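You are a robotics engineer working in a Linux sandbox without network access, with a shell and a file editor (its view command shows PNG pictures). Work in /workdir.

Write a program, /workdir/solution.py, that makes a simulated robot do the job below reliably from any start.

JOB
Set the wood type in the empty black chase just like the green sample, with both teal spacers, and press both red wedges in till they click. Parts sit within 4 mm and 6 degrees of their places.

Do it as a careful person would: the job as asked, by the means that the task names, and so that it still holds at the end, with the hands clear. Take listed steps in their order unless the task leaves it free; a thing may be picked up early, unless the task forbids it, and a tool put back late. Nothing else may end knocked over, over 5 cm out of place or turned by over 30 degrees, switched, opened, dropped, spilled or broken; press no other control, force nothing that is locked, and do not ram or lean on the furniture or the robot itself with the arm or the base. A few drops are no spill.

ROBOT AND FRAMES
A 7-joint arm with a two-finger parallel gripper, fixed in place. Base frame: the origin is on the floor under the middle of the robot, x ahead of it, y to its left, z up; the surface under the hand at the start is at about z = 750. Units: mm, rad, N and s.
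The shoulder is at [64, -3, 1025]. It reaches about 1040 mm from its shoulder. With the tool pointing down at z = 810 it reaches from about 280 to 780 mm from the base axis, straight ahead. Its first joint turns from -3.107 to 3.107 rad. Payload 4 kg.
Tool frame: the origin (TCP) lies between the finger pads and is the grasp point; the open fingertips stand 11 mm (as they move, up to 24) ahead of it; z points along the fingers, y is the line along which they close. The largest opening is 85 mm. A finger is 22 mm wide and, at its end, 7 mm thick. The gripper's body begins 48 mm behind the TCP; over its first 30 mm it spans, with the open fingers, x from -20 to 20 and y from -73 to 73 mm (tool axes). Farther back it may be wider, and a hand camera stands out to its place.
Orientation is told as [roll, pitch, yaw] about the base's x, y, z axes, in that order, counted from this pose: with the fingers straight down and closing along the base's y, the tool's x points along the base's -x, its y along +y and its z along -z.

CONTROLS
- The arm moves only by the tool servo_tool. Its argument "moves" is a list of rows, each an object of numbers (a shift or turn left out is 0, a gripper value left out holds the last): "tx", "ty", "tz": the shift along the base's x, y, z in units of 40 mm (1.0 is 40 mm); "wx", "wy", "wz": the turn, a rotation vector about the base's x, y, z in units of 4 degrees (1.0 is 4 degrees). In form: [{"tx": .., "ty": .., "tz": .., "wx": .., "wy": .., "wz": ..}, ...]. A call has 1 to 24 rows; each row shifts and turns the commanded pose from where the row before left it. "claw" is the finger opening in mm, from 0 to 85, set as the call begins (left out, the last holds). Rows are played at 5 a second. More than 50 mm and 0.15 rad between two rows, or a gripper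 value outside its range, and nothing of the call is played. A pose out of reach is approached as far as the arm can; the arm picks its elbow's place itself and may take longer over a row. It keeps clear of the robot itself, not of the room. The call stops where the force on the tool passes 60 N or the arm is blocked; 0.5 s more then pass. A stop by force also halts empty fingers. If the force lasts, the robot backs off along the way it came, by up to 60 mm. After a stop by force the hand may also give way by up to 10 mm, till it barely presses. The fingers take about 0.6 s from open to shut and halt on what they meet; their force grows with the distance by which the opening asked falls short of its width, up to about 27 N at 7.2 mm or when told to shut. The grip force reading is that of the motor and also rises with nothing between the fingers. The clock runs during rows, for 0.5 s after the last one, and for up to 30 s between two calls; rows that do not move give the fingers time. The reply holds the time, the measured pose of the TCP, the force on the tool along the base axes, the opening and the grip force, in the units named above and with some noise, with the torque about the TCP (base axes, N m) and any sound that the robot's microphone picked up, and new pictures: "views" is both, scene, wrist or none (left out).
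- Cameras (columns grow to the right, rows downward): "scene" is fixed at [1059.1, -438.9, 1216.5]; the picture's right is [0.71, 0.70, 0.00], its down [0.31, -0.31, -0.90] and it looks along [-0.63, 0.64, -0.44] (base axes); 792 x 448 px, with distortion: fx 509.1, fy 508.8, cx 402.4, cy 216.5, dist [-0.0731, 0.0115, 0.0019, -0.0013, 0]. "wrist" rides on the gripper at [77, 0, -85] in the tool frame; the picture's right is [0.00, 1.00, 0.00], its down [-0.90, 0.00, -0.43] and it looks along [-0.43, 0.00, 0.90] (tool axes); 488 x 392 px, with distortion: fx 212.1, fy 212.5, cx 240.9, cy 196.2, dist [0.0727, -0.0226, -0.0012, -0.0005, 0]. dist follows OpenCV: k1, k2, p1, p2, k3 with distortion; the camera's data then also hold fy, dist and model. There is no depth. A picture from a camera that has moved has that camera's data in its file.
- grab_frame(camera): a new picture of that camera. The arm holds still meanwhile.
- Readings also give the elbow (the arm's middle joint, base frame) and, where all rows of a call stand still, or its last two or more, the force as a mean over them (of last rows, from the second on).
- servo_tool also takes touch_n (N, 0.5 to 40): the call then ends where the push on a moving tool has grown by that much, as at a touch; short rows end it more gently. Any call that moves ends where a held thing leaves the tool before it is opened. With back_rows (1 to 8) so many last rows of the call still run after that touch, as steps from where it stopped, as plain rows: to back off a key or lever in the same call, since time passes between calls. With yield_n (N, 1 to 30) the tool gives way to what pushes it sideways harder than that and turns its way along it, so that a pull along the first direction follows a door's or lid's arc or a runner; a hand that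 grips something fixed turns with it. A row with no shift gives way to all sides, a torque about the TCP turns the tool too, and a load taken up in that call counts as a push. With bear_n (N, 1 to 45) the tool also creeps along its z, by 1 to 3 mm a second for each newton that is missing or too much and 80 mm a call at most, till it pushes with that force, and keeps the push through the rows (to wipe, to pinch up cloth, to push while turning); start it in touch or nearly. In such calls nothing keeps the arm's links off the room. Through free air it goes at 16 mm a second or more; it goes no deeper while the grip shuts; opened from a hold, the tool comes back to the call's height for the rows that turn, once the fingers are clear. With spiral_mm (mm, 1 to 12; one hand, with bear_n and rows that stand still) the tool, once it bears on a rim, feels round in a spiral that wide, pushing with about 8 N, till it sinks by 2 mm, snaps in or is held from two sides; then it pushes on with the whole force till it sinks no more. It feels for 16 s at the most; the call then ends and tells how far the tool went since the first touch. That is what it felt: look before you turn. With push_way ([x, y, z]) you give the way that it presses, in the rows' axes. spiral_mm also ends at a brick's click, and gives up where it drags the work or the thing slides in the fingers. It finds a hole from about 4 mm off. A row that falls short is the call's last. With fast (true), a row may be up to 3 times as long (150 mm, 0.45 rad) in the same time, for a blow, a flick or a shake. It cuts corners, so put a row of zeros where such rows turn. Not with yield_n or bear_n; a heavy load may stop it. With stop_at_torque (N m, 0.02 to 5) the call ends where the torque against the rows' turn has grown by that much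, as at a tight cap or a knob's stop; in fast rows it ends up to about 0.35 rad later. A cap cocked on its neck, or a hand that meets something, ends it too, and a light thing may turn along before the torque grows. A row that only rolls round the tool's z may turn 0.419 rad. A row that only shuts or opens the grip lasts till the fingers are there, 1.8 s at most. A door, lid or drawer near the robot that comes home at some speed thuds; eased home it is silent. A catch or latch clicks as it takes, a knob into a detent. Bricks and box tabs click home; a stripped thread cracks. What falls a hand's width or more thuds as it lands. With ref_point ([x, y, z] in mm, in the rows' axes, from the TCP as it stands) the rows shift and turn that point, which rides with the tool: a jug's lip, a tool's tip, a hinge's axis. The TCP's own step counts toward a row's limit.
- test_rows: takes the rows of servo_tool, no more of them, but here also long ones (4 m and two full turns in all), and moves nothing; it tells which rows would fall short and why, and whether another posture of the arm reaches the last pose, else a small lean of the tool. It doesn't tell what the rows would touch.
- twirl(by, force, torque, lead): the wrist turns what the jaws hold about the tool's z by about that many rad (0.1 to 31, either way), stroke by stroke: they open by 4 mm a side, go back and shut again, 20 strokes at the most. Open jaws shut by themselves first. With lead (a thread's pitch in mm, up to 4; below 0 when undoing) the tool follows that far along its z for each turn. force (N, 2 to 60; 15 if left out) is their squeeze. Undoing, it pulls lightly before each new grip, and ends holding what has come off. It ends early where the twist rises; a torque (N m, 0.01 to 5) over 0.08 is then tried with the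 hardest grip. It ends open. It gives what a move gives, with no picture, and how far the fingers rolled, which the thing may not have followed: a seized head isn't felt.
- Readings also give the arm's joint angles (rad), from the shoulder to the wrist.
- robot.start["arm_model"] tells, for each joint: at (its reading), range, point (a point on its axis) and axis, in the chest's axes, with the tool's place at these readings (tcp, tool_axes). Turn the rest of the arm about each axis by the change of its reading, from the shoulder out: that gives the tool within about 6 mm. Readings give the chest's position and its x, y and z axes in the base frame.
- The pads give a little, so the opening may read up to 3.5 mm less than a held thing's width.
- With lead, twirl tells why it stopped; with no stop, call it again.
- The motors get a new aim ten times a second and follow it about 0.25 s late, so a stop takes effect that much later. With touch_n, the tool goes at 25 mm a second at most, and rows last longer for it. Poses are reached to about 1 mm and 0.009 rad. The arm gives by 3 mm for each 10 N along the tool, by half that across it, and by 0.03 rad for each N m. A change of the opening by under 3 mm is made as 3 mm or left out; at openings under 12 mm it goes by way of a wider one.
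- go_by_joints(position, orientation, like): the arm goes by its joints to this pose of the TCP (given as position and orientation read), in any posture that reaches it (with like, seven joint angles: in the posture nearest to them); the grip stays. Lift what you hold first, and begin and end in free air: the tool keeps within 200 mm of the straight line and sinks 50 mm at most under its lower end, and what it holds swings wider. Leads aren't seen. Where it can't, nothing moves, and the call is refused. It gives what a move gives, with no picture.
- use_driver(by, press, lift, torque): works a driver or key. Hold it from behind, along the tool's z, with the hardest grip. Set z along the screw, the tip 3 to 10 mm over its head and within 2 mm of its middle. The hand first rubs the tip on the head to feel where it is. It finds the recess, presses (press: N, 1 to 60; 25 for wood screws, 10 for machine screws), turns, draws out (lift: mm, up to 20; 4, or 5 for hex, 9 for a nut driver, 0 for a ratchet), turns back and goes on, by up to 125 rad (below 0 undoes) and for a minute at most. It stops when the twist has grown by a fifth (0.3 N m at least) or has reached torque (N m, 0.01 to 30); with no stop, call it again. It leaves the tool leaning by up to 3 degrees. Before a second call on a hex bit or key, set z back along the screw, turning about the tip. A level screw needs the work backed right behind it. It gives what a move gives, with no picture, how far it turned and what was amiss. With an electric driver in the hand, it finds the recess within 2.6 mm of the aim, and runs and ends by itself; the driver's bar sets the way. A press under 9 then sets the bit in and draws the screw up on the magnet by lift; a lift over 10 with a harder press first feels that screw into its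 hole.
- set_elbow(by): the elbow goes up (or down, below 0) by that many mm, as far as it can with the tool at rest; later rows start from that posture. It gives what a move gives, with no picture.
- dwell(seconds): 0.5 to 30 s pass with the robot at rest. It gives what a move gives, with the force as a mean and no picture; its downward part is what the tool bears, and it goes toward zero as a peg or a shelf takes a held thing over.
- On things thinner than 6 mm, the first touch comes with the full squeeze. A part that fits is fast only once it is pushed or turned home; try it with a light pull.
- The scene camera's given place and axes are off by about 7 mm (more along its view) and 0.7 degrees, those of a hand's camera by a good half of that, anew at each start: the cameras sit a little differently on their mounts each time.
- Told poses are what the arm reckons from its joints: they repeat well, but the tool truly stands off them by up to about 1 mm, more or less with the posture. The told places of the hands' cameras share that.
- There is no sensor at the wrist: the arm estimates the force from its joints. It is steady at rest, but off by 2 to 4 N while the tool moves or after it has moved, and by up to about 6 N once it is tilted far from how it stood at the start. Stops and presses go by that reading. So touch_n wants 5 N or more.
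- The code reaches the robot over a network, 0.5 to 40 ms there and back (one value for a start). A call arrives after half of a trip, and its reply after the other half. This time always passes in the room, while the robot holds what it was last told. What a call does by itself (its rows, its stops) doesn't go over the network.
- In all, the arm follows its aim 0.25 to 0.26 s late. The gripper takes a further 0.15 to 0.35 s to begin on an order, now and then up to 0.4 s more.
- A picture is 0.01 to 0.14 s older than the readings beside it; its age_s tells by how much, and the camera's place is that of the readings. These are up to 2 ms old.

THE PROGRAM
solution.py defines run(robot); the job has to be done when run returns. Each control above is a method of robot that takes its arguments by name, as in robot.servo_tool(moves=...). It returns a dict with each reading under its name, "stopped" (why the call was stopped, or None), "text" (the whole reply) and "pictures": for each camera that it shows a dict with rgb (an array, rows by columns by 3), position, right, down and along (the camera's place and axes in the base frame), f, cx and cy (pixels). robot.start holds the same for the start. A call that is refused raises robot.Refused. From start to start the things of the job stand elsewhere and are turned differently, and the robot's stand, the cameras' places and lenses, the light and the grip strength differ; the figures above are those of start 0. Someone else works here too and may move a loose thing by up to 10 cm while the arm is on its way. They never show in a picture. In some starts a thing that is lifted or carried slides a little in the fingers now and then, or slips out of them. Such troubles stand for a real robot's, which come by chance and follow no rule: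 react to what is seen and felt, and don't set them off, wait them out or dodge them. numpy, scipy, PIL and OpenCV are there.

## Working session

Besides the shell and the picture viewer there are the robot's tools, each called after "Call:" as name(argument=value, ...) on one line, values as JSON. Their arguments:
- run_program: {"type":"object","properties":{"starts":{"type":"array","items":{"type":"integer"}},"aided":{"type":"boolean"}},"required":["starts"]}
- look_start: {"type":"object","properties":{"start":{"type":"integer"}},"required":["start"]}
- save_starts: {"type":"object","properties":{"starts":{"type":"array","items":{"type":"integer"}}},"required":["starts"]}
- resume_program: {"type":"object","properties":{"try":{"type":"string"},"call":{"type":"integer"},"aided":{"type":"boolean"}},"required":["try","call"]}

Start 0 reads:
time: 0.0
position: [349.7, 349.7, 1025.3]
orientation: [0.002, 0.0, 0.0]
contact_force: [0.0, 0.0, 0.0]
torque: [0.0, 0.0, 0.0]
finger_gap: 85.2
grasp_force: 0.0
joint angles: [0.878, 0.365, 0.003, 1.473, -0.003, 1.302, 2.269]
elbow: [159.8, 111.8, 1418.0]
chest position: [0.1, -0.1, 1024.9]
chest axes: [[1.0, 0.0004, 0.0], [-0.0004, 1.0, 0.0], [0.0, 0.0, 1.0]]
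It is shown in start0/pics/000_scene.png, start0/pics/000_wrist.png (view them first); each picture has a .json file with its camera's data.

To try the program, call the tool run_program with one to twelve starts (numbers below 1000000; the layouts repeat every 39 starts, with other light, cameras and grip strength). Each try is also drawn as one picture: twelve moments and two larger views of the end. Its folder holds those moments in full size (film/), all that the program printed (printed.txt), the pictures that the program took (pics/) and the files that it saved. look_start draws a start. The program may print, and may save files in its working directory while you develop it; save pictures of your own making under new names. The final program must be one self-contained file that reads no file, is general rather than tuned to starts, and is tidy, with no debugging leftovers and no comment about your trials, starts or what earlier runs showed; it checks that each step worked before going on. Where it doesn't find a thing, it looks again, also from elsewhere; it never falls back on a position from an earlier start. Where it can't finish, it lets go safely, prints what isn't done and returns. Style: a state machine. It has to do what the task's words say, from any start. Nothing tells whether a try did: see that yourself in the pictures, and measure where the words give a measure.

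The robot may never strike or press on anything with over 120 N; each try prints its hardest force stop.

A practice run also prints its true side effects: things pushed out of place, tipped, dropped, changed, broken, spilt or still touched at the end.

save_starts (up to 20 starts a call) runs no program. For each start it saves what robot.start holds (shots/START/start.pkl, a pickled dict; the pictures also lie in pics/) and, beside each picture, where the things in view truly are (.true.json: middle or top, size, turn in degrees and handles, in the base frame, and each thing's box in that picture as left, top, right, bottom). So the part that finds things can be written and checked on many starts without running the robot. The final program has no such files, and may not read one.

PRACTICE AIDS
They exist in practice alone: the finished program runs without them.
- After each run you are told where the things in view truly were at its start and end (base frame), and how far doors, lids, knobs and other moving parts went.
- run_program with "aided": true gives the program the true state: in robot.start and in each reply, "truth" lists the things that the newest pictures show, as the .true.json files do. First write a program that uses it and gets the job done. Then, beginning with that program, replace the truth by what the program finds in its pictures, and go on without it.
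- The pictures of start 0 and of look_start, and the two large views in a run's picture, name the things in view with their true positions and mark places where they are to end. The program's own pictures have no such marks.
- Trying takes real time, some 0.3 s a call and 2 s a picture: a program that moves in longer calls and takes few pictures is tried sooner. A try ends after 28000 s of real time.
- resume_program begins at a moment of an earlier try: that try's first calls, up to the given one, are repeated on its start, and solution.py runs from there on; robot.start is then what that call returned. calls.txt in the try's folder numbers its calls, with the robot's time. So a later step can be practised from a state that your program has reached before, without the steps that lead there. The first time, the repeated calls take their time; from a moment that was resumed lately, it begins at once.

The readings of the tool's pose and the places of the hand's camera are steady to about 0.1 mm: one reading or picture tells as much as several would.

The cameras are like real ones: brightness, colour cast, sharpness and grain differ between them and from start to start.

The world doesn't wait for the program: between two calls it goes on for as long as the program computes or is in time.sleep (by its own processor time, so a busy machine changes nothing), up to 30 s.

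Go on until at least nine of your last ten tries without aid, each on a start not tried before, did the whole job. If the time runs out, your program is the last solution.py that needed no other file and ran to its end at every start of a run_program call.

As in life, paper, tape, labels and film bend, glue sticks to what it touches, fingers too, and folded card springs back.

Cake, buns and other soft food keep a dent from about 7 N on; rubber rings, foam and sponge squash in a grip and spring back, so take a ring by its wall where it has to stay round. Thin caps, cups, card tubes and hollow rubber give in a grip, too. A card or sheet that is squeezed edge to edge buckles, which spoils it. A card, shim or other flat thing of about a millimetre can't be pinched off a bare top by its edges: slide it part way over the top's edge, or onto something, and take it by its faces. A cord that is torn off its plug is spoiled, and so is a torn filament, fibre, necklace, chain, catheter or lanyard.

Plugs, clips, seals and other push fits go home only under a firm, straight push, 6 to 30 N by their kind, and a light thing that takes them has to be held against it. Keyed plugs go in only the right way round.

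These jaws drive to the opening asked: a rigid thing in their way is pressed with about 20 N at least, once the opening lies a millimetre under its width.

```bash
cd /workdir; ls -laR . | head -50; cat start0/pics/*.json; nproc; free -g; python3 -c "import cv2, scipy, numpy; print(cv2.__version__, scipy.__version__, numpy.__version__)"
```

```text
.:
total 16
drwxr-xr-x  4 agent agent 4096 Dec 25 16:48 .
drwxr-xr-x 22 root  root  4096 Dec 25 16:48 ..
drwxr-xr-x  2 agent agent 4096 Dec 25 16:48 pics
drwxr-xr-x  3 agent agent 4096 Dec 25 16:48 start0

./pics:
total 8
drwxr-xr-x 2 agent agent 4096 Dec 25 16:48 .
drwxr-xr-x 4 agent agent 4096 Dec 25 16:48 ..

./start0:
total 12
drwxr-xr-x 3 agent agent 4096 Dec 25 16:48 .
drwxr-xr-x 4 agent agent 4096 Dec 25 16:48 ..
drwxr-xr-x 2 agent agent 4096 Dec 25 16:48 pics

./start0/pics:
total 840
drwxr-xr-x 2 agent agent   4096 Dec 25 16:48 .
drwxr-xr-x 3 agent agent   4096 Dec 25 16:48 ..
-rw-r--r-- 1 agent agent    276 Jan  1  1970 000_scene.json
-rw-r--r-- 1 agent agent 519558 Jan  1  1970 000_scene.png
-rw-r--r-- 1 agent agent    273 Jan  1  1970 000_wrist.json
-rw-r--r-- 1 agent agent 321174 Jan  1  1970 000_wrist.png
{"position": [1059.1, -438.9, 1216.5], "right": [0.7106, 0.7036, 0.0], "down": [0.3114, -0.3145, -0.8967], "along": [-0.6309, 0.6373, -0.4426], "f": 509.1, "cx": 402.4, "cy": 216.5, "fy": 508.8, "dist": [-0.0731, 0.0115, 0.0019, -0.0013, 0], "model": "radial", "age_s": 0.041}{"position": [272.5, 350.6, 1109.2], "right": [-0.0005, 1.0, 0.0032], "down": [0.903, -0.0008, 0.4297], "along": [0.4297, 0.0031, -0.9029], "f": 212.1, "cx": 240.9, "cy": 196.2, "fy": 212.5, "dist": [0.0727, -0.0226, -0.0012, -0.0005, 0], "model": "radial", "age_s": 0.024}2
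               total        used        free      shared  buff/cache   available
Mem:               3           0           3           0           0           3
Swap:              0           0           0
4.12.0 1.16.1 2.3.5
```

View /workdir/start0/pics/000_scene.png

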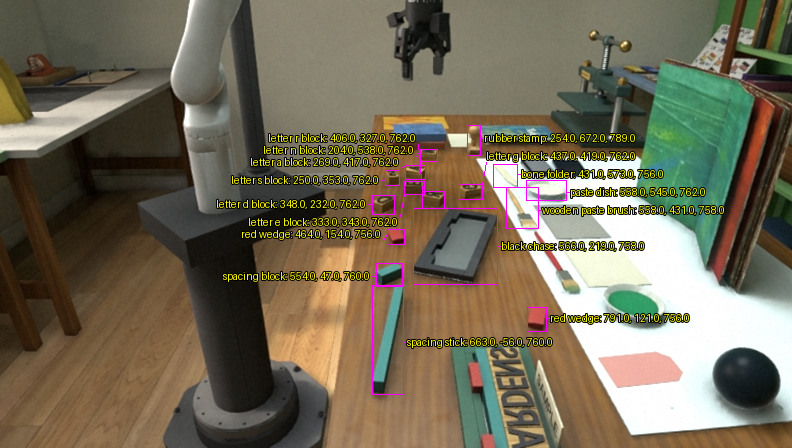

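View /workdir/start0/pics/000_wrist.png

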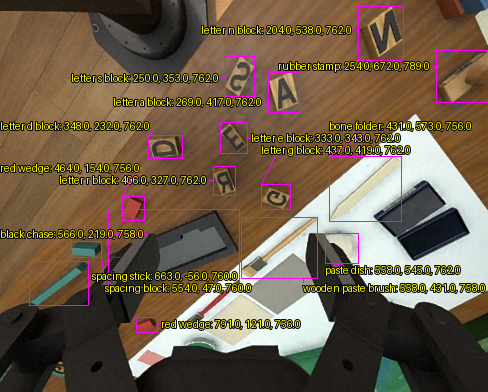

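Call:
save_starts(starts=[0,1,2,3,4,5,6,7,8,9,10,11,12,13,14,15,16,17,18,19])

```text
shots/0: start.pkl, pics/000_scene.true.json, pics/000_wrist.true.json
shots/1: start.pkl, pics/000_scene.true.json, pics/000_wrist.true.json
shots/2: start.pkl, pics/000_scene.true.json, pics/000_wrist.true.json
shots/3: start.pkl, pics/000_scene.true.json, pics/000_wrist.true.json
shots/4: start.pkl, pics/000_scene.true.json, pics/000_wrist.true.json
shots/5: start.pkl, pics/000_scene.true.json, pics/000_wrist.true.json
shots/6: start.pkl, pics/000_scene.true.json, pics/000_wrist.true.json
shots/7: start.pkl, pics/000_scene.true.json, pics/000_wrist.true.json
shots/8: start.pkl, pics/000_scene.true.json, pics/000_wrist.true.json
shots/9: start.pkl, pics/000_scene.true.json, pics/000_wrist.true.json
shots/10: start.pkl, pics/000_scene.true.json, pics/000_wrist.true.json
shots/11: start.pkl, pics/000_scene.true.json, pics/000_wrist.true.json
shots/12: start.pkl, pics/000_scene.true.json, pics/000_wrist.true.json
shots/13: start.pkl, pics/000_scene.true.json, pics/000_wrist.true.json
shots/14: start.pkl, pics/000_scene.true.json, pics/000_wrist.true.json
shots/15: start.pkl, pics/000_scene.true.json, pics/000_wrist.true.json
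shots/16: start.pkl, pics/000_scene.true.json, pics/000_wrist.true.json
shots/17: start.pkl, pics/000_scene.true.json, pics/000_wrist.true.json
shots/18: start.pkl, pics/000_scene.true.json, pics/000_wrist.true.json
shots/19: start.pkl, pics/000_scene.true.json, pics/000_wrist.true.json
```

Call:
look_start(start=1)

```text
time: 0.0
position: [199.6, 414.0, 1005.4]
orientation: [0.0, 0.0, 0.002]
contact_force: [0.0, 0.0, 0.0]
torque: [0.0, 0.0, 0.0]
finger_gap: 85.2
grasp_force: 0.1
joint angles: [1.229, 0.344, -0.021, 1.573, 0.009, 1.227, 1.894]
elbow: [113.1, 131.0, 1421.0]
chest position: [-0.0, 0.1, 1024.6]
chest axes: [[1.0, 0.0004, 0.0], [-0.0004, 1.0, 0.0], [0.0, 0.0, 1.0]]
pictures: runs/002_start1/pics/000_scene.png, runs/002_start1/pics/000_wrist.png
```

```bash
cd /workdir; cat shots/0/pics/000_scene.true.json; echo; cat shots/0/pics/000_wrist.true.json; echo; ls shots/0/pics; python3 -c "
import pickle
d=pickle.load(open('shots/0/start.pkl','rb'))
for k,v in d.items():
    if k=='pictures':
        for c,p in v.items(): print(c,{a:(b if a!='rgb' else b.shape) for a,b in p.items()})
    else: print(k,v)
"
```

```text
{"time_s": 0.0, "things": [{"name": "black chase", "centre": [566.0, 219.0, 758.0], "size": [242.0, 102.0, 17.0], "yaw": -65.0, "tilt": 0, "foot_top_z": [750.0, 767.0], "box": [413, 208, 497, 284]}, {"name": "letter d block", "centre": [348.0, 232.0, 762.0], "size": [28.0, 42.0, 23.0], "yaw": 7.0, "tilt": 0, "foot_top_z": [750.0, 773.0], "box": [372, 195, 394, 214]}, {"name": "letter g block", "centre": [437.0, 419.0, 762.0], "size": [29.0, 42.0, 23.0], "yaw": -22.0, "tilt": 0, "foot_top_z": [750.0, 773.0], "box": [459, 184, 482, 199]}, {"name": "letter s block", "centre": [250.0, 353.0, 762.0], "size": [24.0, 42.0, 23.0], "yaw": -121.0, "tilt":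 0, "foot_top_z": [750.0, 773.0], "box": [385, 170, 399, 185]}, {"name": "letter a block", "centre": [269.0, 417.0, 762.0], "size": [32.0, 42.0, 23.0], "yaw": 111.0, "tilt": 0, "foot_top_z": [750.0, 773.0], "box": [405, 165, 425, 179]}, {"name": "letter n block", "centre": [204.0, 538.0, 762.0], "size": [30.0, 42.0, 23.0], "yaw": 126.0, "tilt": 0, "foot_top_z": [750.0, 773.0], "box": [420, 149, 437, 161]}, {"name": "letter e block", "centre": [333.0, 343.0, 762.0], "size": [21.0, 42.0, 23.0], "yaw": -50.0, "tilt": 0, "foot_top_z": [750.0, 773.0], "box": [404, 181, 424, 194]}, {"name": "letter r block", "centre": [406.0, 327.0, 762.0], "size": [26.0, 42.0, 23.0], "yaw": 109.0, "tilt": 0, "foot_top_z": [750.0, 773.0], "box": [422, 191, 444, 208]}, {"name": "spacing block", "centre": [554.0, 47.0, 760.0], "size": [18.0, 42.0, 20.0], "yaw": 173.0, "tilt": 0, "foot_top_z": [750.0, 770.0], "box": [376, 263, 402, 286]}, {"name": "spacing stick", "centre": [663.0, -56.0, 760.0], "size": [209.0, 14.0, 20.0], "yaw": -52.0, "tilt": 0, "foot_top_z": [750.0, 770.0], "box": [372, 285, 403, 394]}, {"name": "red wedge", "centre": [464.0, 154.0, 756.0], "size": [40.0, 12.0, 23.0], "yaw": 149.0, "tilt": 90, "foot_top_z": [750.0, 762.0], "box": [387, 229, 404, 244]}, {"name": "red wedge", "centre": [791.0, 121.0, 756.0], "size": [40.0, 12.0, 23.0], "yaw": 115.0, "tilt": 90, "foot_top_z": [750.0, 762.0], "box": [527, 307, 546, 331]}, {"name": "wooden paste brush", "centre": [558.0, 431.0, 758.0], "size": [200.0, 30.0, 10.0], "yaw": -43.0, "tilt": 0, "foot_top_z": [753.0, 763.0], "box": [506, 187, 538, 228]}, {"name": "bone folder", "centre": [431.0, 573.0, 756.0], "size": [149.0, 22.0, 6.0], "yaw": -37.0, "tilt": 0, "foot_top_z": [753.0, 759.0], "box": [493, 164, 517, 187]}, {"name": "paste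 dish", "centre": [558.0, 545.0, 762.0], "size": [90.0, 88.0, 17.0], "yaw": -45.0, "tilt": 0, "foot_top_z": [753.0, 770.0], "box": [526, 180, 566, 200]}, {"name": "rubber stamp", "centre": [254.0, 672.0, 789.0], "size": [62.0, 32.0, 78.0], "yaw": -45.0, "tilt": 0, "foot_top_z": [750.0, 828.0], "handles": [[254.0, 672.0, 811.0]], "box": [467, 125, 480, 155]}]}
{"time_s": 0.0, "things": [{"name": "black chase", "centre": [566.0, 219.0, 758.0], "size": [242.0, 102.0, 17.0], "yaw": -65.0, "tilt": 0, "foot_top_z": [750.0, 767.0], "box": [108, 209, 239, 287]}, {"name": "letter d block", "centre": [348.0, 232.0, 762.0], "size": [28.0, 42.0, 23.0], "yaw": 7.0, "tilt": 0, "foot_top_z": [750.0, 773.0], "box": [148, 135, 182, 158]}, {"name": "letter g block", "centre": [437.0, 419.0, 762.0], "size": [29.0, 42.0, 23.0], "yaw": -22.0, "tilt": 0, "foot_top_z": [750.0, 773.0], "box": [261, 184, 290, 209]}, {"name": "letter s block", "centre": [250.0, 353.0, 762.0], "size": [24.0, 42.0, 23.0], "yaw": -121.0, "tilt": 0, "foot_top_z": [750.0, 773.0], "box": [225, 56, 254, 96]}, {"name": "letter a block", "centre": [269.0, 417.0, 762.0], "size": [32.0, 42.0, 23.0], "yaw": 111.0, "tilt": 0, "foot_top_z": [750.0, 773.0], "box": [268, 72, 299, 112]}, {"name": "letter n block", "centre": [204.0, 538.0, 762.0], "size": [30.0, 42.0, 23.0], "yaw": 126.0, "tilt": 0, "foot_top_z": [750.0, 773.0], "box": [358, 6, 403, 60]}, {"name": "letter e block", "centre": [333.0, 343.0, 762.0], "size": [21.0, 42.0, 23.0], "yaw": -50.0, "tilt": 0, "foot_top_z": [750.0, 773.0], "box": [220, 122, 247, 153]}, {"name": "letter r block", "centre": [406.0, 327.0, 762.0], "size": [26.0, 42.0, 23.0], "yaw": 109.0, "tilt": 0, "foot_top_z": [750.0, 773.0], "box": [213, 166, 235, 195]}, {"name": "spacing block", "centre":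 [554.0, 47.0, 760.0], "size": [18.0, 42.0, 20.0], "yaw": 173.0, "tilt": 0, "foot_top_z": [750.0, 770.0], "box": [71, 241, 101, 257]}, {"name": "spacing stick", "centre": [663.0, -56.0, 760.0], "size": [209.0, 14.0, 20.0], "yaw": -52.0, "tilt": 0, "foot_top_z": [750.0, 770.0], "box": [29, 261, 88, 305]}, {"name": "red wedge", "centre": [464.0, 154.0, 756.0], "size": [40.0, 12.0, 23.0], "yaw": 149.0, "tilt": 90, "foot_top_z": [750.0, 762.0], "box": [122, 196, 144, 220]}, {"name": "red wedge", "centre": [791.0, 121.0, 756.0], "size": [40.0, 12.0, 23.0], "yaw": 115.0, "tilt": 90, "foot_top_z": [750.0, 762.0], "box": [136, 317, 157, 332]}, {"name": "wooden paste brush", "centre": [558.0, 431.0, 758.0], "size": [200.0, 30.0, 10.0], "yaw": -43.0, "tilt": 0, "foot_top_z": [753.0, 763.0], "box": [241, 217, 317, 278]}, {"name": "bone folder", "centre": [431.0, 573.0, 756.0], "size": [149.0, 22.0, 6.0], "yaw": -37.0, "tilt": 0, "foot_top_z": [753.0, 759.0], "box": [329, 156, 401, 221]}, {"name": "paste dish", "centre": [558.0, 545.0, 762.0], "size": [90.0, 88.0, 17.0], "yaw": -45.0, "tilt": 0, "foot_top_z": [753.0, 770.0], "box": [325, 233, 358, 263]}, {"name": "rubber stamp", "centre": [254.0, 672.0, 789.0], "size": [62.0, 32.0, 78.0], "yaw": -45.0, "tilt": 0, "foot_top_z": [750.0, 828.0], "handles": [[254.0, 672.0, 811.0]], "box": [436, 50, 492, 102]}]}
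000_scene.json
000_scene.png
000_scene.true.json
000_wrist.json
000_wrist.png
000_wrist.true.json
stopped None
text time: 0.0
position: [349.7, 349.7, 1025.3]
orientation: [0.002, 0.0, 0.0]
contact_force: [0.0, 0.0, 0.0]
torque: [0.0, 0.0, 0.0]
finger_gap: 85.2
grasp_force: 0.0
joint angles: [0.878, 0.365, 0.003, 1.473, -0.003, 1.302, 2.269]
elbow: [159.8, 111.8, 1418.0]
chest position: [0.1, -0.1, 1024.9]
chest axes: [[1.0, 0.0004, 0.0], [-0.0004, 1.0, 0.0], [0.0, 0.0, 1.0]]
time 0.0
position [349.7, 349.7, 1025.3]
orientation [0.002, 0.0, 0.0]
contact_force [0.0, 0.0, 0.0]
torque [0.0, 0.0, 0.0]
finger_gap 85.2
grasp_force 0.0
joint angles [0.878, 0.365, 0.003, 1.473, -0.003, 1.302, 2.269]
elbow [159.8, 111.8, 1418.0]
chest position [0.1, -0.1, 1024.9]
chest axes [[1.0, 0.0004, 0.0], [-0.0004, 1.0, 0.0], [0.0, 0.0, 1.0]]
scene {'position': array([1059.1, -438.9, 1216.5]), 'right': array([0.7106, 0.7036, 0.    ]), 'down': array([ 0.3114, -0.3145, -0.8967]), 'along': array([-0.6309,  0.6373, -0.4426]), 'f': 509.1, 'cx': 402.4, 'cy': 216.5, 'fy': 508.8, 'dist': array([-0.0731,  0.0115,  0.0019, -0.0013,  0.    ]), 'model': 'radial', 'age_s': 0.041, 'rgb': (448, 792, 3)}
wrist {'position': array([ 272.5,  350.6, 1109.2]), 'right': array([-5.0e-04,  1.0e+00,  3.2e-03]), 'down': array([ 9.030e-01, -8.000e-04,  4.297e-01]), 'along': array([ 0.4297,  0.0031, -0.9029]), 'f': 212.1, 'cx': 240.9, 'cy': 196.2, 'fy': 212.5, 'dist': array([ 0.0727, -0.0226, -0.0012, -0.0005,  0.    ]), 'model': 'radial', 'age_s': 0.024, 'rgb': (392, 488, 3)}
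arm_model {'at': [0.8772, 0.3653, 0.00401, 1.47306, -0.00279, 1.30114, 2.26928], 'range': [[-3.05433, 3.05433], [-2.19911, 2.19911], [-3.05433, 3.05433], [0.03491, 2.53073], [-3.05433, 3.05433], [-2.04204, 2.04204], [-3.05433, 3.05433]], 'point': [[60.0, 0.0, -128.4], [64.1, -3.4, 0.0], [117.1, 50.3, 196.5], [160.2, 112.1, 393.0], [284.5, 270.3, 337.9], [350.0, 348.7, 309.9], [349.9, 349.2, 142.5]], 'axis': [[0.0, 0.0, 1.0], [-0.7689, 0.6393, 0.0], [-0.2283, -0.2746, -0.934], [-0.7666, 0.6422, -0.0014], [-0.6196, -0.7391, 0.2643], [-0.7661, 0.6427, 0.0013], [-0.0004, -0.0025, 1.0]], 'slides': [False, False, False, False, False, False, False], 'tcp': [350.0, 349.6, 0.4], 'tool_axes': [[-1.0, -0.0004, -0.0004], [-0.0004, 1.0, 0.0025], [0.0004, 0.0025, -1.0]]}
```

Call:
save_starts(starts=[20,21,22,23,24,25,26,27,28,29,30,31,32,33,34,35,36,37,38])

```text
shots/20: start.pkl, pics/000_scene.true.json, pics/000_wrist.true.json
shots/21: start.pkl, pics/000_scene.true.json, pics/000_wrist.true.json
shots/22: start.pkl, pics/000_scene.true.json, pics/000_wrist.true.json
shots/23: start.pkl, pics/000_scene.true.json, pics/000_wrist.true.json
shots/24: start.pkl, pics/000_scene.true.json, pics/000_wrist.true.json
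shots/25: start.pkl, pics/000_scene.true.json, pics/000_wrist.true.json
shots/26: start.pkl, pics/000_scene.true.json, pics/000_wrist.true.json
shots/27: start.pkl, pics/000_scene.true.json, pics/000_wrist.true.json
shots/28: start.pkl, pics/000_scene.true.json, pics/000_wrist.true.json
shots/29: start.pkl, pics/000_scene.true.json, pics/000_wrist.true.json
shots/30: start.pkl, pics/000_scene.true.json, pics/000_wrist.true.json
shots/31: start.pkl, pics/000_scene.true.json, pics/000_wrist.true.json
shots/32: start.pkl, pics/000_scene.true.json, pics/000_wrist.true.json
shots/33: start.pkl, pics/000_scene.true.json, pics/000_wrist.true.json
shots/34: start.pkl, pics/000_scene.true.json, pics/000_wrist.true.json
shots/35: start.pkl, pics/000_scene.true.json, pics/000_wrist.true.json
shots/36: start.pkl, pics/000_scene.true.json, pics/000_wrist.true.json
shots/37: start.pkl, pics/000_scene.true.json, pics/000_wrist.true.json
shots/38: start.pkl, pics/000_scene.true.json, pics/000_wrist.true.json
```

View /workdir/runs/002_start1/pics/000_scene.png

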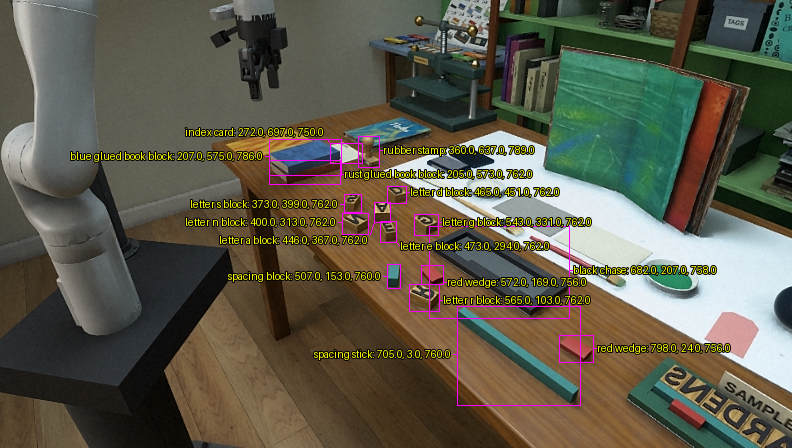

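```bash
cd /workdir; mkdir -p tmp; cat > tmp/mont.py <<'E'
import cv2, numpy as np
for g in range(4):
    ims=[]
    for s in range(g*12,min(39,g*12+12)):
        im=cv2.imread(f'shots/{s}/pics/000_scene.png')
        im=cv2.resize(im,(640,362),interpolation=cv2.INTER_AREA)
        cv2.putText(im,str(s),(5,25),0,0.9,(0,255,255),2)
        ims.append(im)
    while len(ims)%3: ims.append(np.zeros_like(ims[0]))
    cv2.imwrite(f'tmp/m{g}.png',np.vstack([np.hstack(ims[i:i+3]) for i in range(0,len(ims),3)]))
E
python3 tmp/mont.py; python3 - <<'E'
import json,pickle
for s in range(39):
    d=pickle.load(open(f'/workdir/shots/{s}/start.pkl','rb'))
    T={}
    for c in ('scene','wrist'):
        for t in json.load(open(f'/workdir/shots/{s}/pics/000_{c}.true.json'))['things']:
            T[(t['name'],tuple(t['centre']))]=t
    print(s,d['position'],d['pictures']['scene']['position'],d['pictures']['scene']['rgb'].shape,d['pictures']['wrist']['rgb'].shape,d['pictures']['wrist']['f'])
    print('   ',' | '.join(f"{t['name'].replace('letter ','').replace(' block','')} {t['centre'][0]:.0f},{t['centre'][1]:.0f},{t['centre'][2]:.0f} y{t['yaw']:.0f} {t['size'][0]:.0f}x{t['size'][1]:.0f}x{t['size'][2]:.0f}" for t in T.values() if any(k in t['name'] for k in ('chase','sample','spacing','wedge'))))
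    print('   ',''.join(sorted(t['name'][7] for t in T.values() if t['name'].startswith('letter'))))
E
```

```text
0 [349.7, 349.7, 1025.3] [1059.1 -438.9 1216.5] (448, 792, 3) (392, 488, 3) 212.1
    black chase 566,219,758 y-65 242x102x17 | spacing 554,47,760 y173 18x42x20 | spacing stick 663,-56,760 y-52 209x14x20 | red wedge 464,154,756 y149 40x12x23 | red wedge 791,121,756 y115 40x12x23
    adegnrs
1 [199.6, 414.0, 1005.4] [ 623.7 -513.1 1284.8] (448, 792, 3) (392, 488, 3) 212.1
    black chase 682,207,758 y-43 242x102x17 | spacing 507,153,760 y6 18x42x20 | spacing stick 705,3,760 y-42 209x14x20 | red wedge 798,24,756 y139 40x12x23 | red wedge 572,169,756 y125 40x12x23
    adegnrs
2 [279.0, 379.0, 1040.1] [1557.1  533.4 1387. ] (448, 792, 3) (392, 488, 3) 212.1
    black chase 574,278,758 y-63 242x102x17 | spacing 845,156,760 y130 18x42x20 | spacing stick 713,-26,760 y108 209x14x20 | red wedge 475,194,756 y145 40x12x23 | red wedge 750,136,756 y-173 40x12x23
    adegnrs
3 [503.0, 35.3, 999.4] [1599.3  315.5 1282.3] (448, 792, 3) (392, 488, 3) 212.1
    black chase 616,310,758 y-45 242x102x17 | spacing 481,310,760 y22 18x42x20 | spacing stick 749,28,760 y-39 209x14x20 | red wedge 715,180,756 y36 40x12x23 | red wedge 635,151,756 y179 40x12x23
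    adegnrs
4 [455.9, 61.6, 1054.4] [-614.1  790.3 1307.5] (448, 792, 3) (392, 488, 3) 212.1
    black chase 491,314,758 y170 242x102x17 | spacing 664,213,760 y178 18x42x20 | spacing stick 693,-11,760 y-67 209x14x20 | red wedge 771,149,756 y45 40x12x23 | red wedge 611,150,756 y44 40x12x23
    adegnrs
5 [369.6, 286.6, 1092.1] [-565.9  910.7 1204.5] (448, 792, 3) (392, 488, 3) 212.1
    black chase 580,264,758 y-46 242x102x17 | spacing 703,284,760 y-171 18x42x20 | spacing stick 671,-24,760 y147 209x14x20 | red wedge 746,175,756 y-133 40x12x23 | red wedge 568,84,756 y170 40x12x23
    adegnrs
6 [457.3, -50.5, 1050.1] [ 530.3 1580.2 1289.2] (448, 792, 3) (392, 488, 3) 212.1
    black chase 609,264,758 y-23 242x102x17 | spacing 656,-52,760 y-128 18x42x20 | spacing stick 731,-59,760 y-53 209x14x20 | red wedge 771,103,756 y-116 40x12x23 | red wedge 713,130,756 y69 40x12x23
    adegnrs
7 [541.9, 33.3, 989.6] [-507.6  969.5 1124.5] (448, 792, 3) (392, 488, 3) 212.1
    black chase 584,241,758 y-166 242x102x17 | spacing 751,116,760 y-106 18x42x20 | spacing stick 724,-27,760 y131 209x14x20 | red wedge 753,207,756 y34 40x12x23 | red wedge 713,59,756 y-68 40x12x23
    adegnrs
8 [467.6, 277.2, 1050.5] [ 753.5 -565.4 1182.3] (448, 792, 3) (392, 488, 3) 212.1
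    black chase 609,282,758 y-41 242x102x17 | spacing 826,169,760 y36 18x42x20 | spacing stick 694,-32,760 y-42 209x14x20 | red wedge 595,70,756 y-131 40x12x23 | red wedge 712,33,756 y-16 40x12x23
    adegnrs
9 [253.6, 384.1, 1041.2] [1059.  -916.8 1237.1] (448, 792, 3) (392, 488, 3) 212.1
    black chase 533,244,758 y-39 242x102x17 | spacing 699,120,760 y-6 18x42x20 | spacing stick 711,-114,760 y144 209x14x20 | red wedge 638,58,756 y-103 40x12x23 | red wedge 717,211,756 y-165 40x12x23
    adegnrs
10 [340.8, 309.8, 1046.1] [1502.2   53.4 1222.7] (448, 792, 3) (392, 488, 3) 212.1
    black chase 678,198,758 y-39 242x102x17 | spacing 558,87,760 y32 18x42x20 | spacing stick 698,-27,760 y-55 209x14x20 | red wedge 758,42,756 y153 40x12x23 | red wedge 598,123,756 y171 40x12x23
    adegnrs
11 [415.9, 196.4, 1075.0] [ 617.3 -447.  1331.9] (448, 792, 3) (392, 488, 3) 212.1
    black chase 566,302,758 y-135 242x102x17 | spacing 654,201,760 y-138 18x42x20 | spacing stick 679,77,760 y151 209x14x20 | red wedge 554,165,756 y37 40x12x23 | red wedge 690,245,756 y-45 40x12x23
    adegnrs
12 [203.3, 390.5, 1057.3] [-252.6 1360.4 1176.3] (448, 792, 3) (392, 488, 3) 212.1
    black chase 675,297,758 y130 242x102x17 | spacing 626,163,760 y-152 18x42x20 | spacing stick 759,143,760 y-125 209x14x20 | red wedge 720,6,756 y0 40x12x23 | red wedge 556,272,756 y175 40x12x23
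    adegnrs
13 [461.3, 1.3, 1034.1] [ -41.4 1493.4 1187.7] (448, 792, 3) (392, 488, 3) 212.1
    black chase 569,233,758 y-43 242x102x17 | spacing 405,177,760 y11 18x42x20 | spacing stick 655,-49,760 y-17 209x14x20 | red wedge 432,236,756 y-70 40x12x23 | red wedge 744,101,756 y13 40x12x23
    adegnrs
14 [470.2, -60.6, 1095.8] [ 123.9 1589.4 1179.2] (448, 792, 3) (392, 488, 3) 212.1
    black chase 616,310,758 y-45 242x102x17 | spacing 489,161,760 y-18 18x42x20 | spacing stick 673,26,760 y-59 209x14x20 | red wedge 711,109,756 y18 40x12x23 | red wedge 746,200,756 y-158 40x12x23
    adegnrs
15 [522.5, 23.1, 991.4] [  27.5 1560.5 1194.5] (448, 792, 3) (392, 488, 3) 212.1
    black chase 662,331,758 y-49 242x102x17 | spacing 772,204,760 y-19 18x42x20 | spacing stick 621,127,760 y-39 209x14x20 | red wedge 824,125,756 y-174 40x12x23 | red wedge 737,-16,756 y126 40x12x23
    adegnrs
16 [276.7, 396.1, 1010.9] [ 485.3 1646.9 1250.7] (448, 792, 3) (392, 488, 3) 212.1
    black chase 685,328,758 y-45 242x102x17 | spacing 875,143,760 y-44 18x42x20 | spacing stick 727,88,760 y128 209x14x20 | red wedge 855,209,756 y177 40x12x23 | red wedge 797,118,756 y50 40x12x23
    adegnrs
17 [253.2, 356.9, 1034.5] [ 585.8 -451.6 1331.2] (448, 792, 3) (392, 488, 3) 212.1
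    black chase 641,348,758 y-52 242x102x17 | spacing 677,100,760 y110 18x42x20 | spacing stick 769,63,760 y-122 209x14x20 | red wedge 764,243,756 y31 40x12x23 | red wedge 852,185,756 y32 40x12x23
    adegnrs
18 [286.0, 359.3, 1095.2] [1154.6 -817.5 1355. ] (448, 792, 3) (392, 488, 3) 212.1
    black chase 534,131,758 y-163 242x102x17 | spacing 716,-118,760 y-16 18x42x20 | spacing stick 631,-134,760 y-52 209x14x20 | red wedge 671,-35,756 y15 40x12x23 | red wedge 714,104,756 y-41 40x12x23
    adegnrs
19 [186.7, 420.9, 1064.4] [ 314.4 -496.3 1324.4] (448, 792, 3) (392, 488, 3) 212.1
    black chase 675,264,758 y-42 242x102x17 | spacing 839,-42,760 y165 18x42x20 | spacing stick 618,151,760 y-45 209x14x20 | red wedge 800,124,756 y23 40x12x23 | red wedge 750,86,756 y-155 40x12x23
    adegnrs
20 [542.4, -31.4, 1005.5] [ 778.4 -537.4 1094.2] (448, 792, 3) (392, 488, 3) 212.1
    black chase 644,152,758 y-50 242x102x17 | spacing 772,36,760 y35 18x42x20 | spacing stick 566,74,760 y131 209x14x20 | red wedge 836,93,756 y-9 40x12x23 | red wedge 710,-70,756 y-98 40x12x23 | green sample chase 903,-108,776 y-45 242x102x53
    adegnrs
21 [453.6, -74.6, 1043.7] [1758.1  177.1 1351.1] (448, 792, 3) (392, 488, 3) 212.1
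    black chase 583,226,758 y142 242x102x17 | spacing 459,330,760 y-20 18x42x20 | spacing stick 569,47,760 y133 209x14x20 | red wedge 462,181,756 y-50 40x12x23 | red wedge 730,103,756 y45 40x12x23
    adegnrs
22 [420.6, 186.0, 1083.9] [1855.4  178.8 1317.3] (448, 792, 3) (392, 488, 3) 212.1
    black chase 483,216,758 y166 242x102x17 | spacing 564,324,760 y37 18x42x20 | spacing stick 650,-24,760 y127 209x14x20 | red wedge 701,115,756 y-100 40x12x23 | red wedge 762,151,756 y141 40x12x23
    adegnrs
23 [537.2, -82.2, 989.5] [-343.7 1032.2 1209.8] (448, 792, 3) (392, 488, 3) 212.1
    black chase 600,69,758 y-45 242x102x17 | spacing 629,222,760 y-60 18x42x20 | spacing stick 625,-70,760 y132 209x14x20 | red wedge 773,-91,756 y-140 40x12x23 | red wedge 799,-31,756 y-152 40x12x23
    adegnrs
24 [446.3, -110.6, 1085.0] [ 864.4 -468.2 1186.4] (448, 792, 3) (392, 488, 3) 212.1
    black chase 654,235,758 y-47 242x102x17 | spacing 835,115,760 y-94 18x42x20 | spacing stick 555,61,760 y-56 209x14x20 | red wedge 618,113,756 y-28 40x12x23 | red wedge 701,18,756 y163 40x12x23
    adegnrs
25 [137.9, 438.8, 1024.7] [  57.6 1450.6 1359.7] (448, 792, 3) (392, 488, 3) 212.1
    black chase 472,256,758 y140 242x102x17 | spacing 772,67,760 y24 18x42x20 | spacing stick 615,-84,760 y-67 209x14x20 | red wedge 596,118,756 y-156 40x12x23 | red wedge 627,40,756 y-97 40x12x23
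    adegnrs
26 [226.0, 400.4, 1021.3] [ 731.6 -471.9 1184.7] (448, 792, 3) (392, 488, 3) 212.1
    black chase 458,214,758 y130 242x102x17 | spacing 365,149,760 y149 18x42x20 | spacing stick 622,42,760 y-135 209x14x20 | red wedge 576,73,756 y-112 40x12x23 | red wedge 411,109,756 y-25 40x12x23
    adegnrs
27 [397.1, 231.6, 1097.1] [ 893.7 -613.4 1284. ] (448, 792, 3) (392, 488, 3) 212.1
    black chase 619,99,758 y-44 242x102x17 | spacing 525,5,760 y-100 18x42x20 | spacing stick 701,-161,760 y-23 209x14x20 | red wedge 589,-54,756 y-67 40x12x23 | red wedge 781,73,756 y125 40x12x23
    adegnrs
28 [437.8, 321.8, 1058.9] [-678.3 1093.6 1301.3] (448, 792, 3) (392, 488, 3) 212.1
    black chase 377,476,758 y-46 242x102x17 | spacing 530,481,760 y-125 18x42x20 | spacing stick 621,365,760 y-47 209x14x20 | red wedge 546,222,756 y127 40x12x23 | red wedge 511,159,756 y-44 40x12x23
    adegnrs
29 [520.3, -155.1, 993.3] [1588.5  159.6 1115.6] (448, 792, 3) (392, 488, 3) 212.1
    black chase 558,195,758 y-45 242x102x17 | spacing 558,43,760 y80 18x42x20 | spacing stick 699,-139,760 y-30 209x14x20 | red wedge 651,5,756 y-153 40x12x23 | red wedge 562,-36,756 y63 40x12x23 | green sample chase 868,-143,776 y-45 242x102x53
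    adegnrs
30 [529.3, -67.0, 999.2] [-554.7  845.5 1266. ] (448, 792, 3) (392, 488, 3) 212.1
    black chase 562,271,758 y-43 242x102x17 | spacing 578,80,760 y-16 18x42x20 | spacing stick 699,-24,760 y159 209x14x20 | red wedge 794,91,756 y90 40x12x23 | red wedge 714,120,756 y-177 40x12x23 | green sample chase 903,-37,776 y-45 242x102x53
    adegnrs
31 [446.1, 109.2, 1093.1] [  95.1 -617.  1257.2] (448, 792, 3) (392, 488, 3) 212.1
    black chase 643,138,758 y-48 242x102x17 | spacing 638,-48,760 y-161 18x42x20 | spacing stick 797,-157,760 y130 209x14x20 | red wedge 543,49,756 y45 40x12x23 | red wedge 795,138,756 y104 40x12x23
    adegnrs
32 [256.8, 381.3, 999.5] [ 760.3 -557.6 1195.1] (448, 792, 3) (392, 488, 3) 212.1
    black chase 553,171,758 y-45 242x102x17 | spacing 733,31,760 y136 18x42x20 | spacing stick 593,-66,760 y122 209x14x20 | red wedge 666,42,756 y73 40x12x23 | red wedge 630,210,756 y-59 40x12x23
    adegnrs
33 [377.7, 262.5, 998.3] [-450.1 1036.9 1123.6] (448, 792, 3) (392, 488, 3) 212.1
    black chase 608,264,758 y-47 242x102x17 | spacing 775,37,760 y64 18x42x20 | spacing stick 685,-1,760 y-40 209x14x20 | red wedge 738,125,756 y48 40x12x23 | red wedge 813,100,756 y88 40x12x23
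    adegnrs
34 [372.6, 269.7, 1011.7] [1670.1  393.7 1324.6] (448, 792, 3) (392, 488, 3) 212.1
    black chase 614,311,758 y25 242x102x17 | spacing 696,186,760 y163 18x42x20 | spacing stick 794,10,760 y142 209x14x20 | red wedge 644,126,756 y142 40x12x23 | red wedge 774,288,756 y168 40x12x23
    adegnrs
35 [449.1, 99.8, 1097.2] [-556.9  826.5 1341.3] (448, 792, 3) (392, 488, 3) 212.1
    black chase 598,357,758 y-51 242x102x17 | spacing 605,162,760 y59 18x42x20 | spacing stick 719,44,760 y-65 209x14x20 | red wedge 500,268,756 y156 40x12x23 | red wedge 783,212,756 y78 40x12x23
    adegnrs
36 [533.9, -64.8, 1031.3] [-129.9 1399.6 1264.8] (448, 792, 3) (392, 488, 3) 212.1
    black chase 571,169,758 y144 242x102x17 | spacing 580,22,760 y41 18x42x20 | spacing stick 588,-74,760 y-30 209x14x20 | red wedge 676,-23,756 y154 40x12x23 | red wedge 730,78,756 y102 40x12x23 | green sample chase 832,-108,776 y-45 242x102x53
    adegnrs
37 [478.0, -168.9, 1046.4] [1438.4   58.5 1365.6] (448, 792, 3) (392, 488, 3) 212.1
    black chase 553,313,758 y-45 242x102x17 | spacing 563,84,760 y-136 18x42x20 | spacing stick 682,-1,760 y-42 209x14x20 | red wedge 718,153,756 y-37 40x12x23 | red wedge 508,176,756 y-110 40x12x23
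    adegnrs
38 [406.6, 184.9, 1008.6] [ 208.3 1492.4 1250.4] (448, 792, 3) (392, 488, 3) 212.1
    black chase 659,207,758 y-45 242x102x17 | spacing 789,216,760 y77 18x42x20 | spacing stick 599,75,760 y-14 209x14x20 | red wedge 752,-76,756 y-166 40x12x23 | red wedge 828,128,756 y-156 40x12x23
    adegnrs
```

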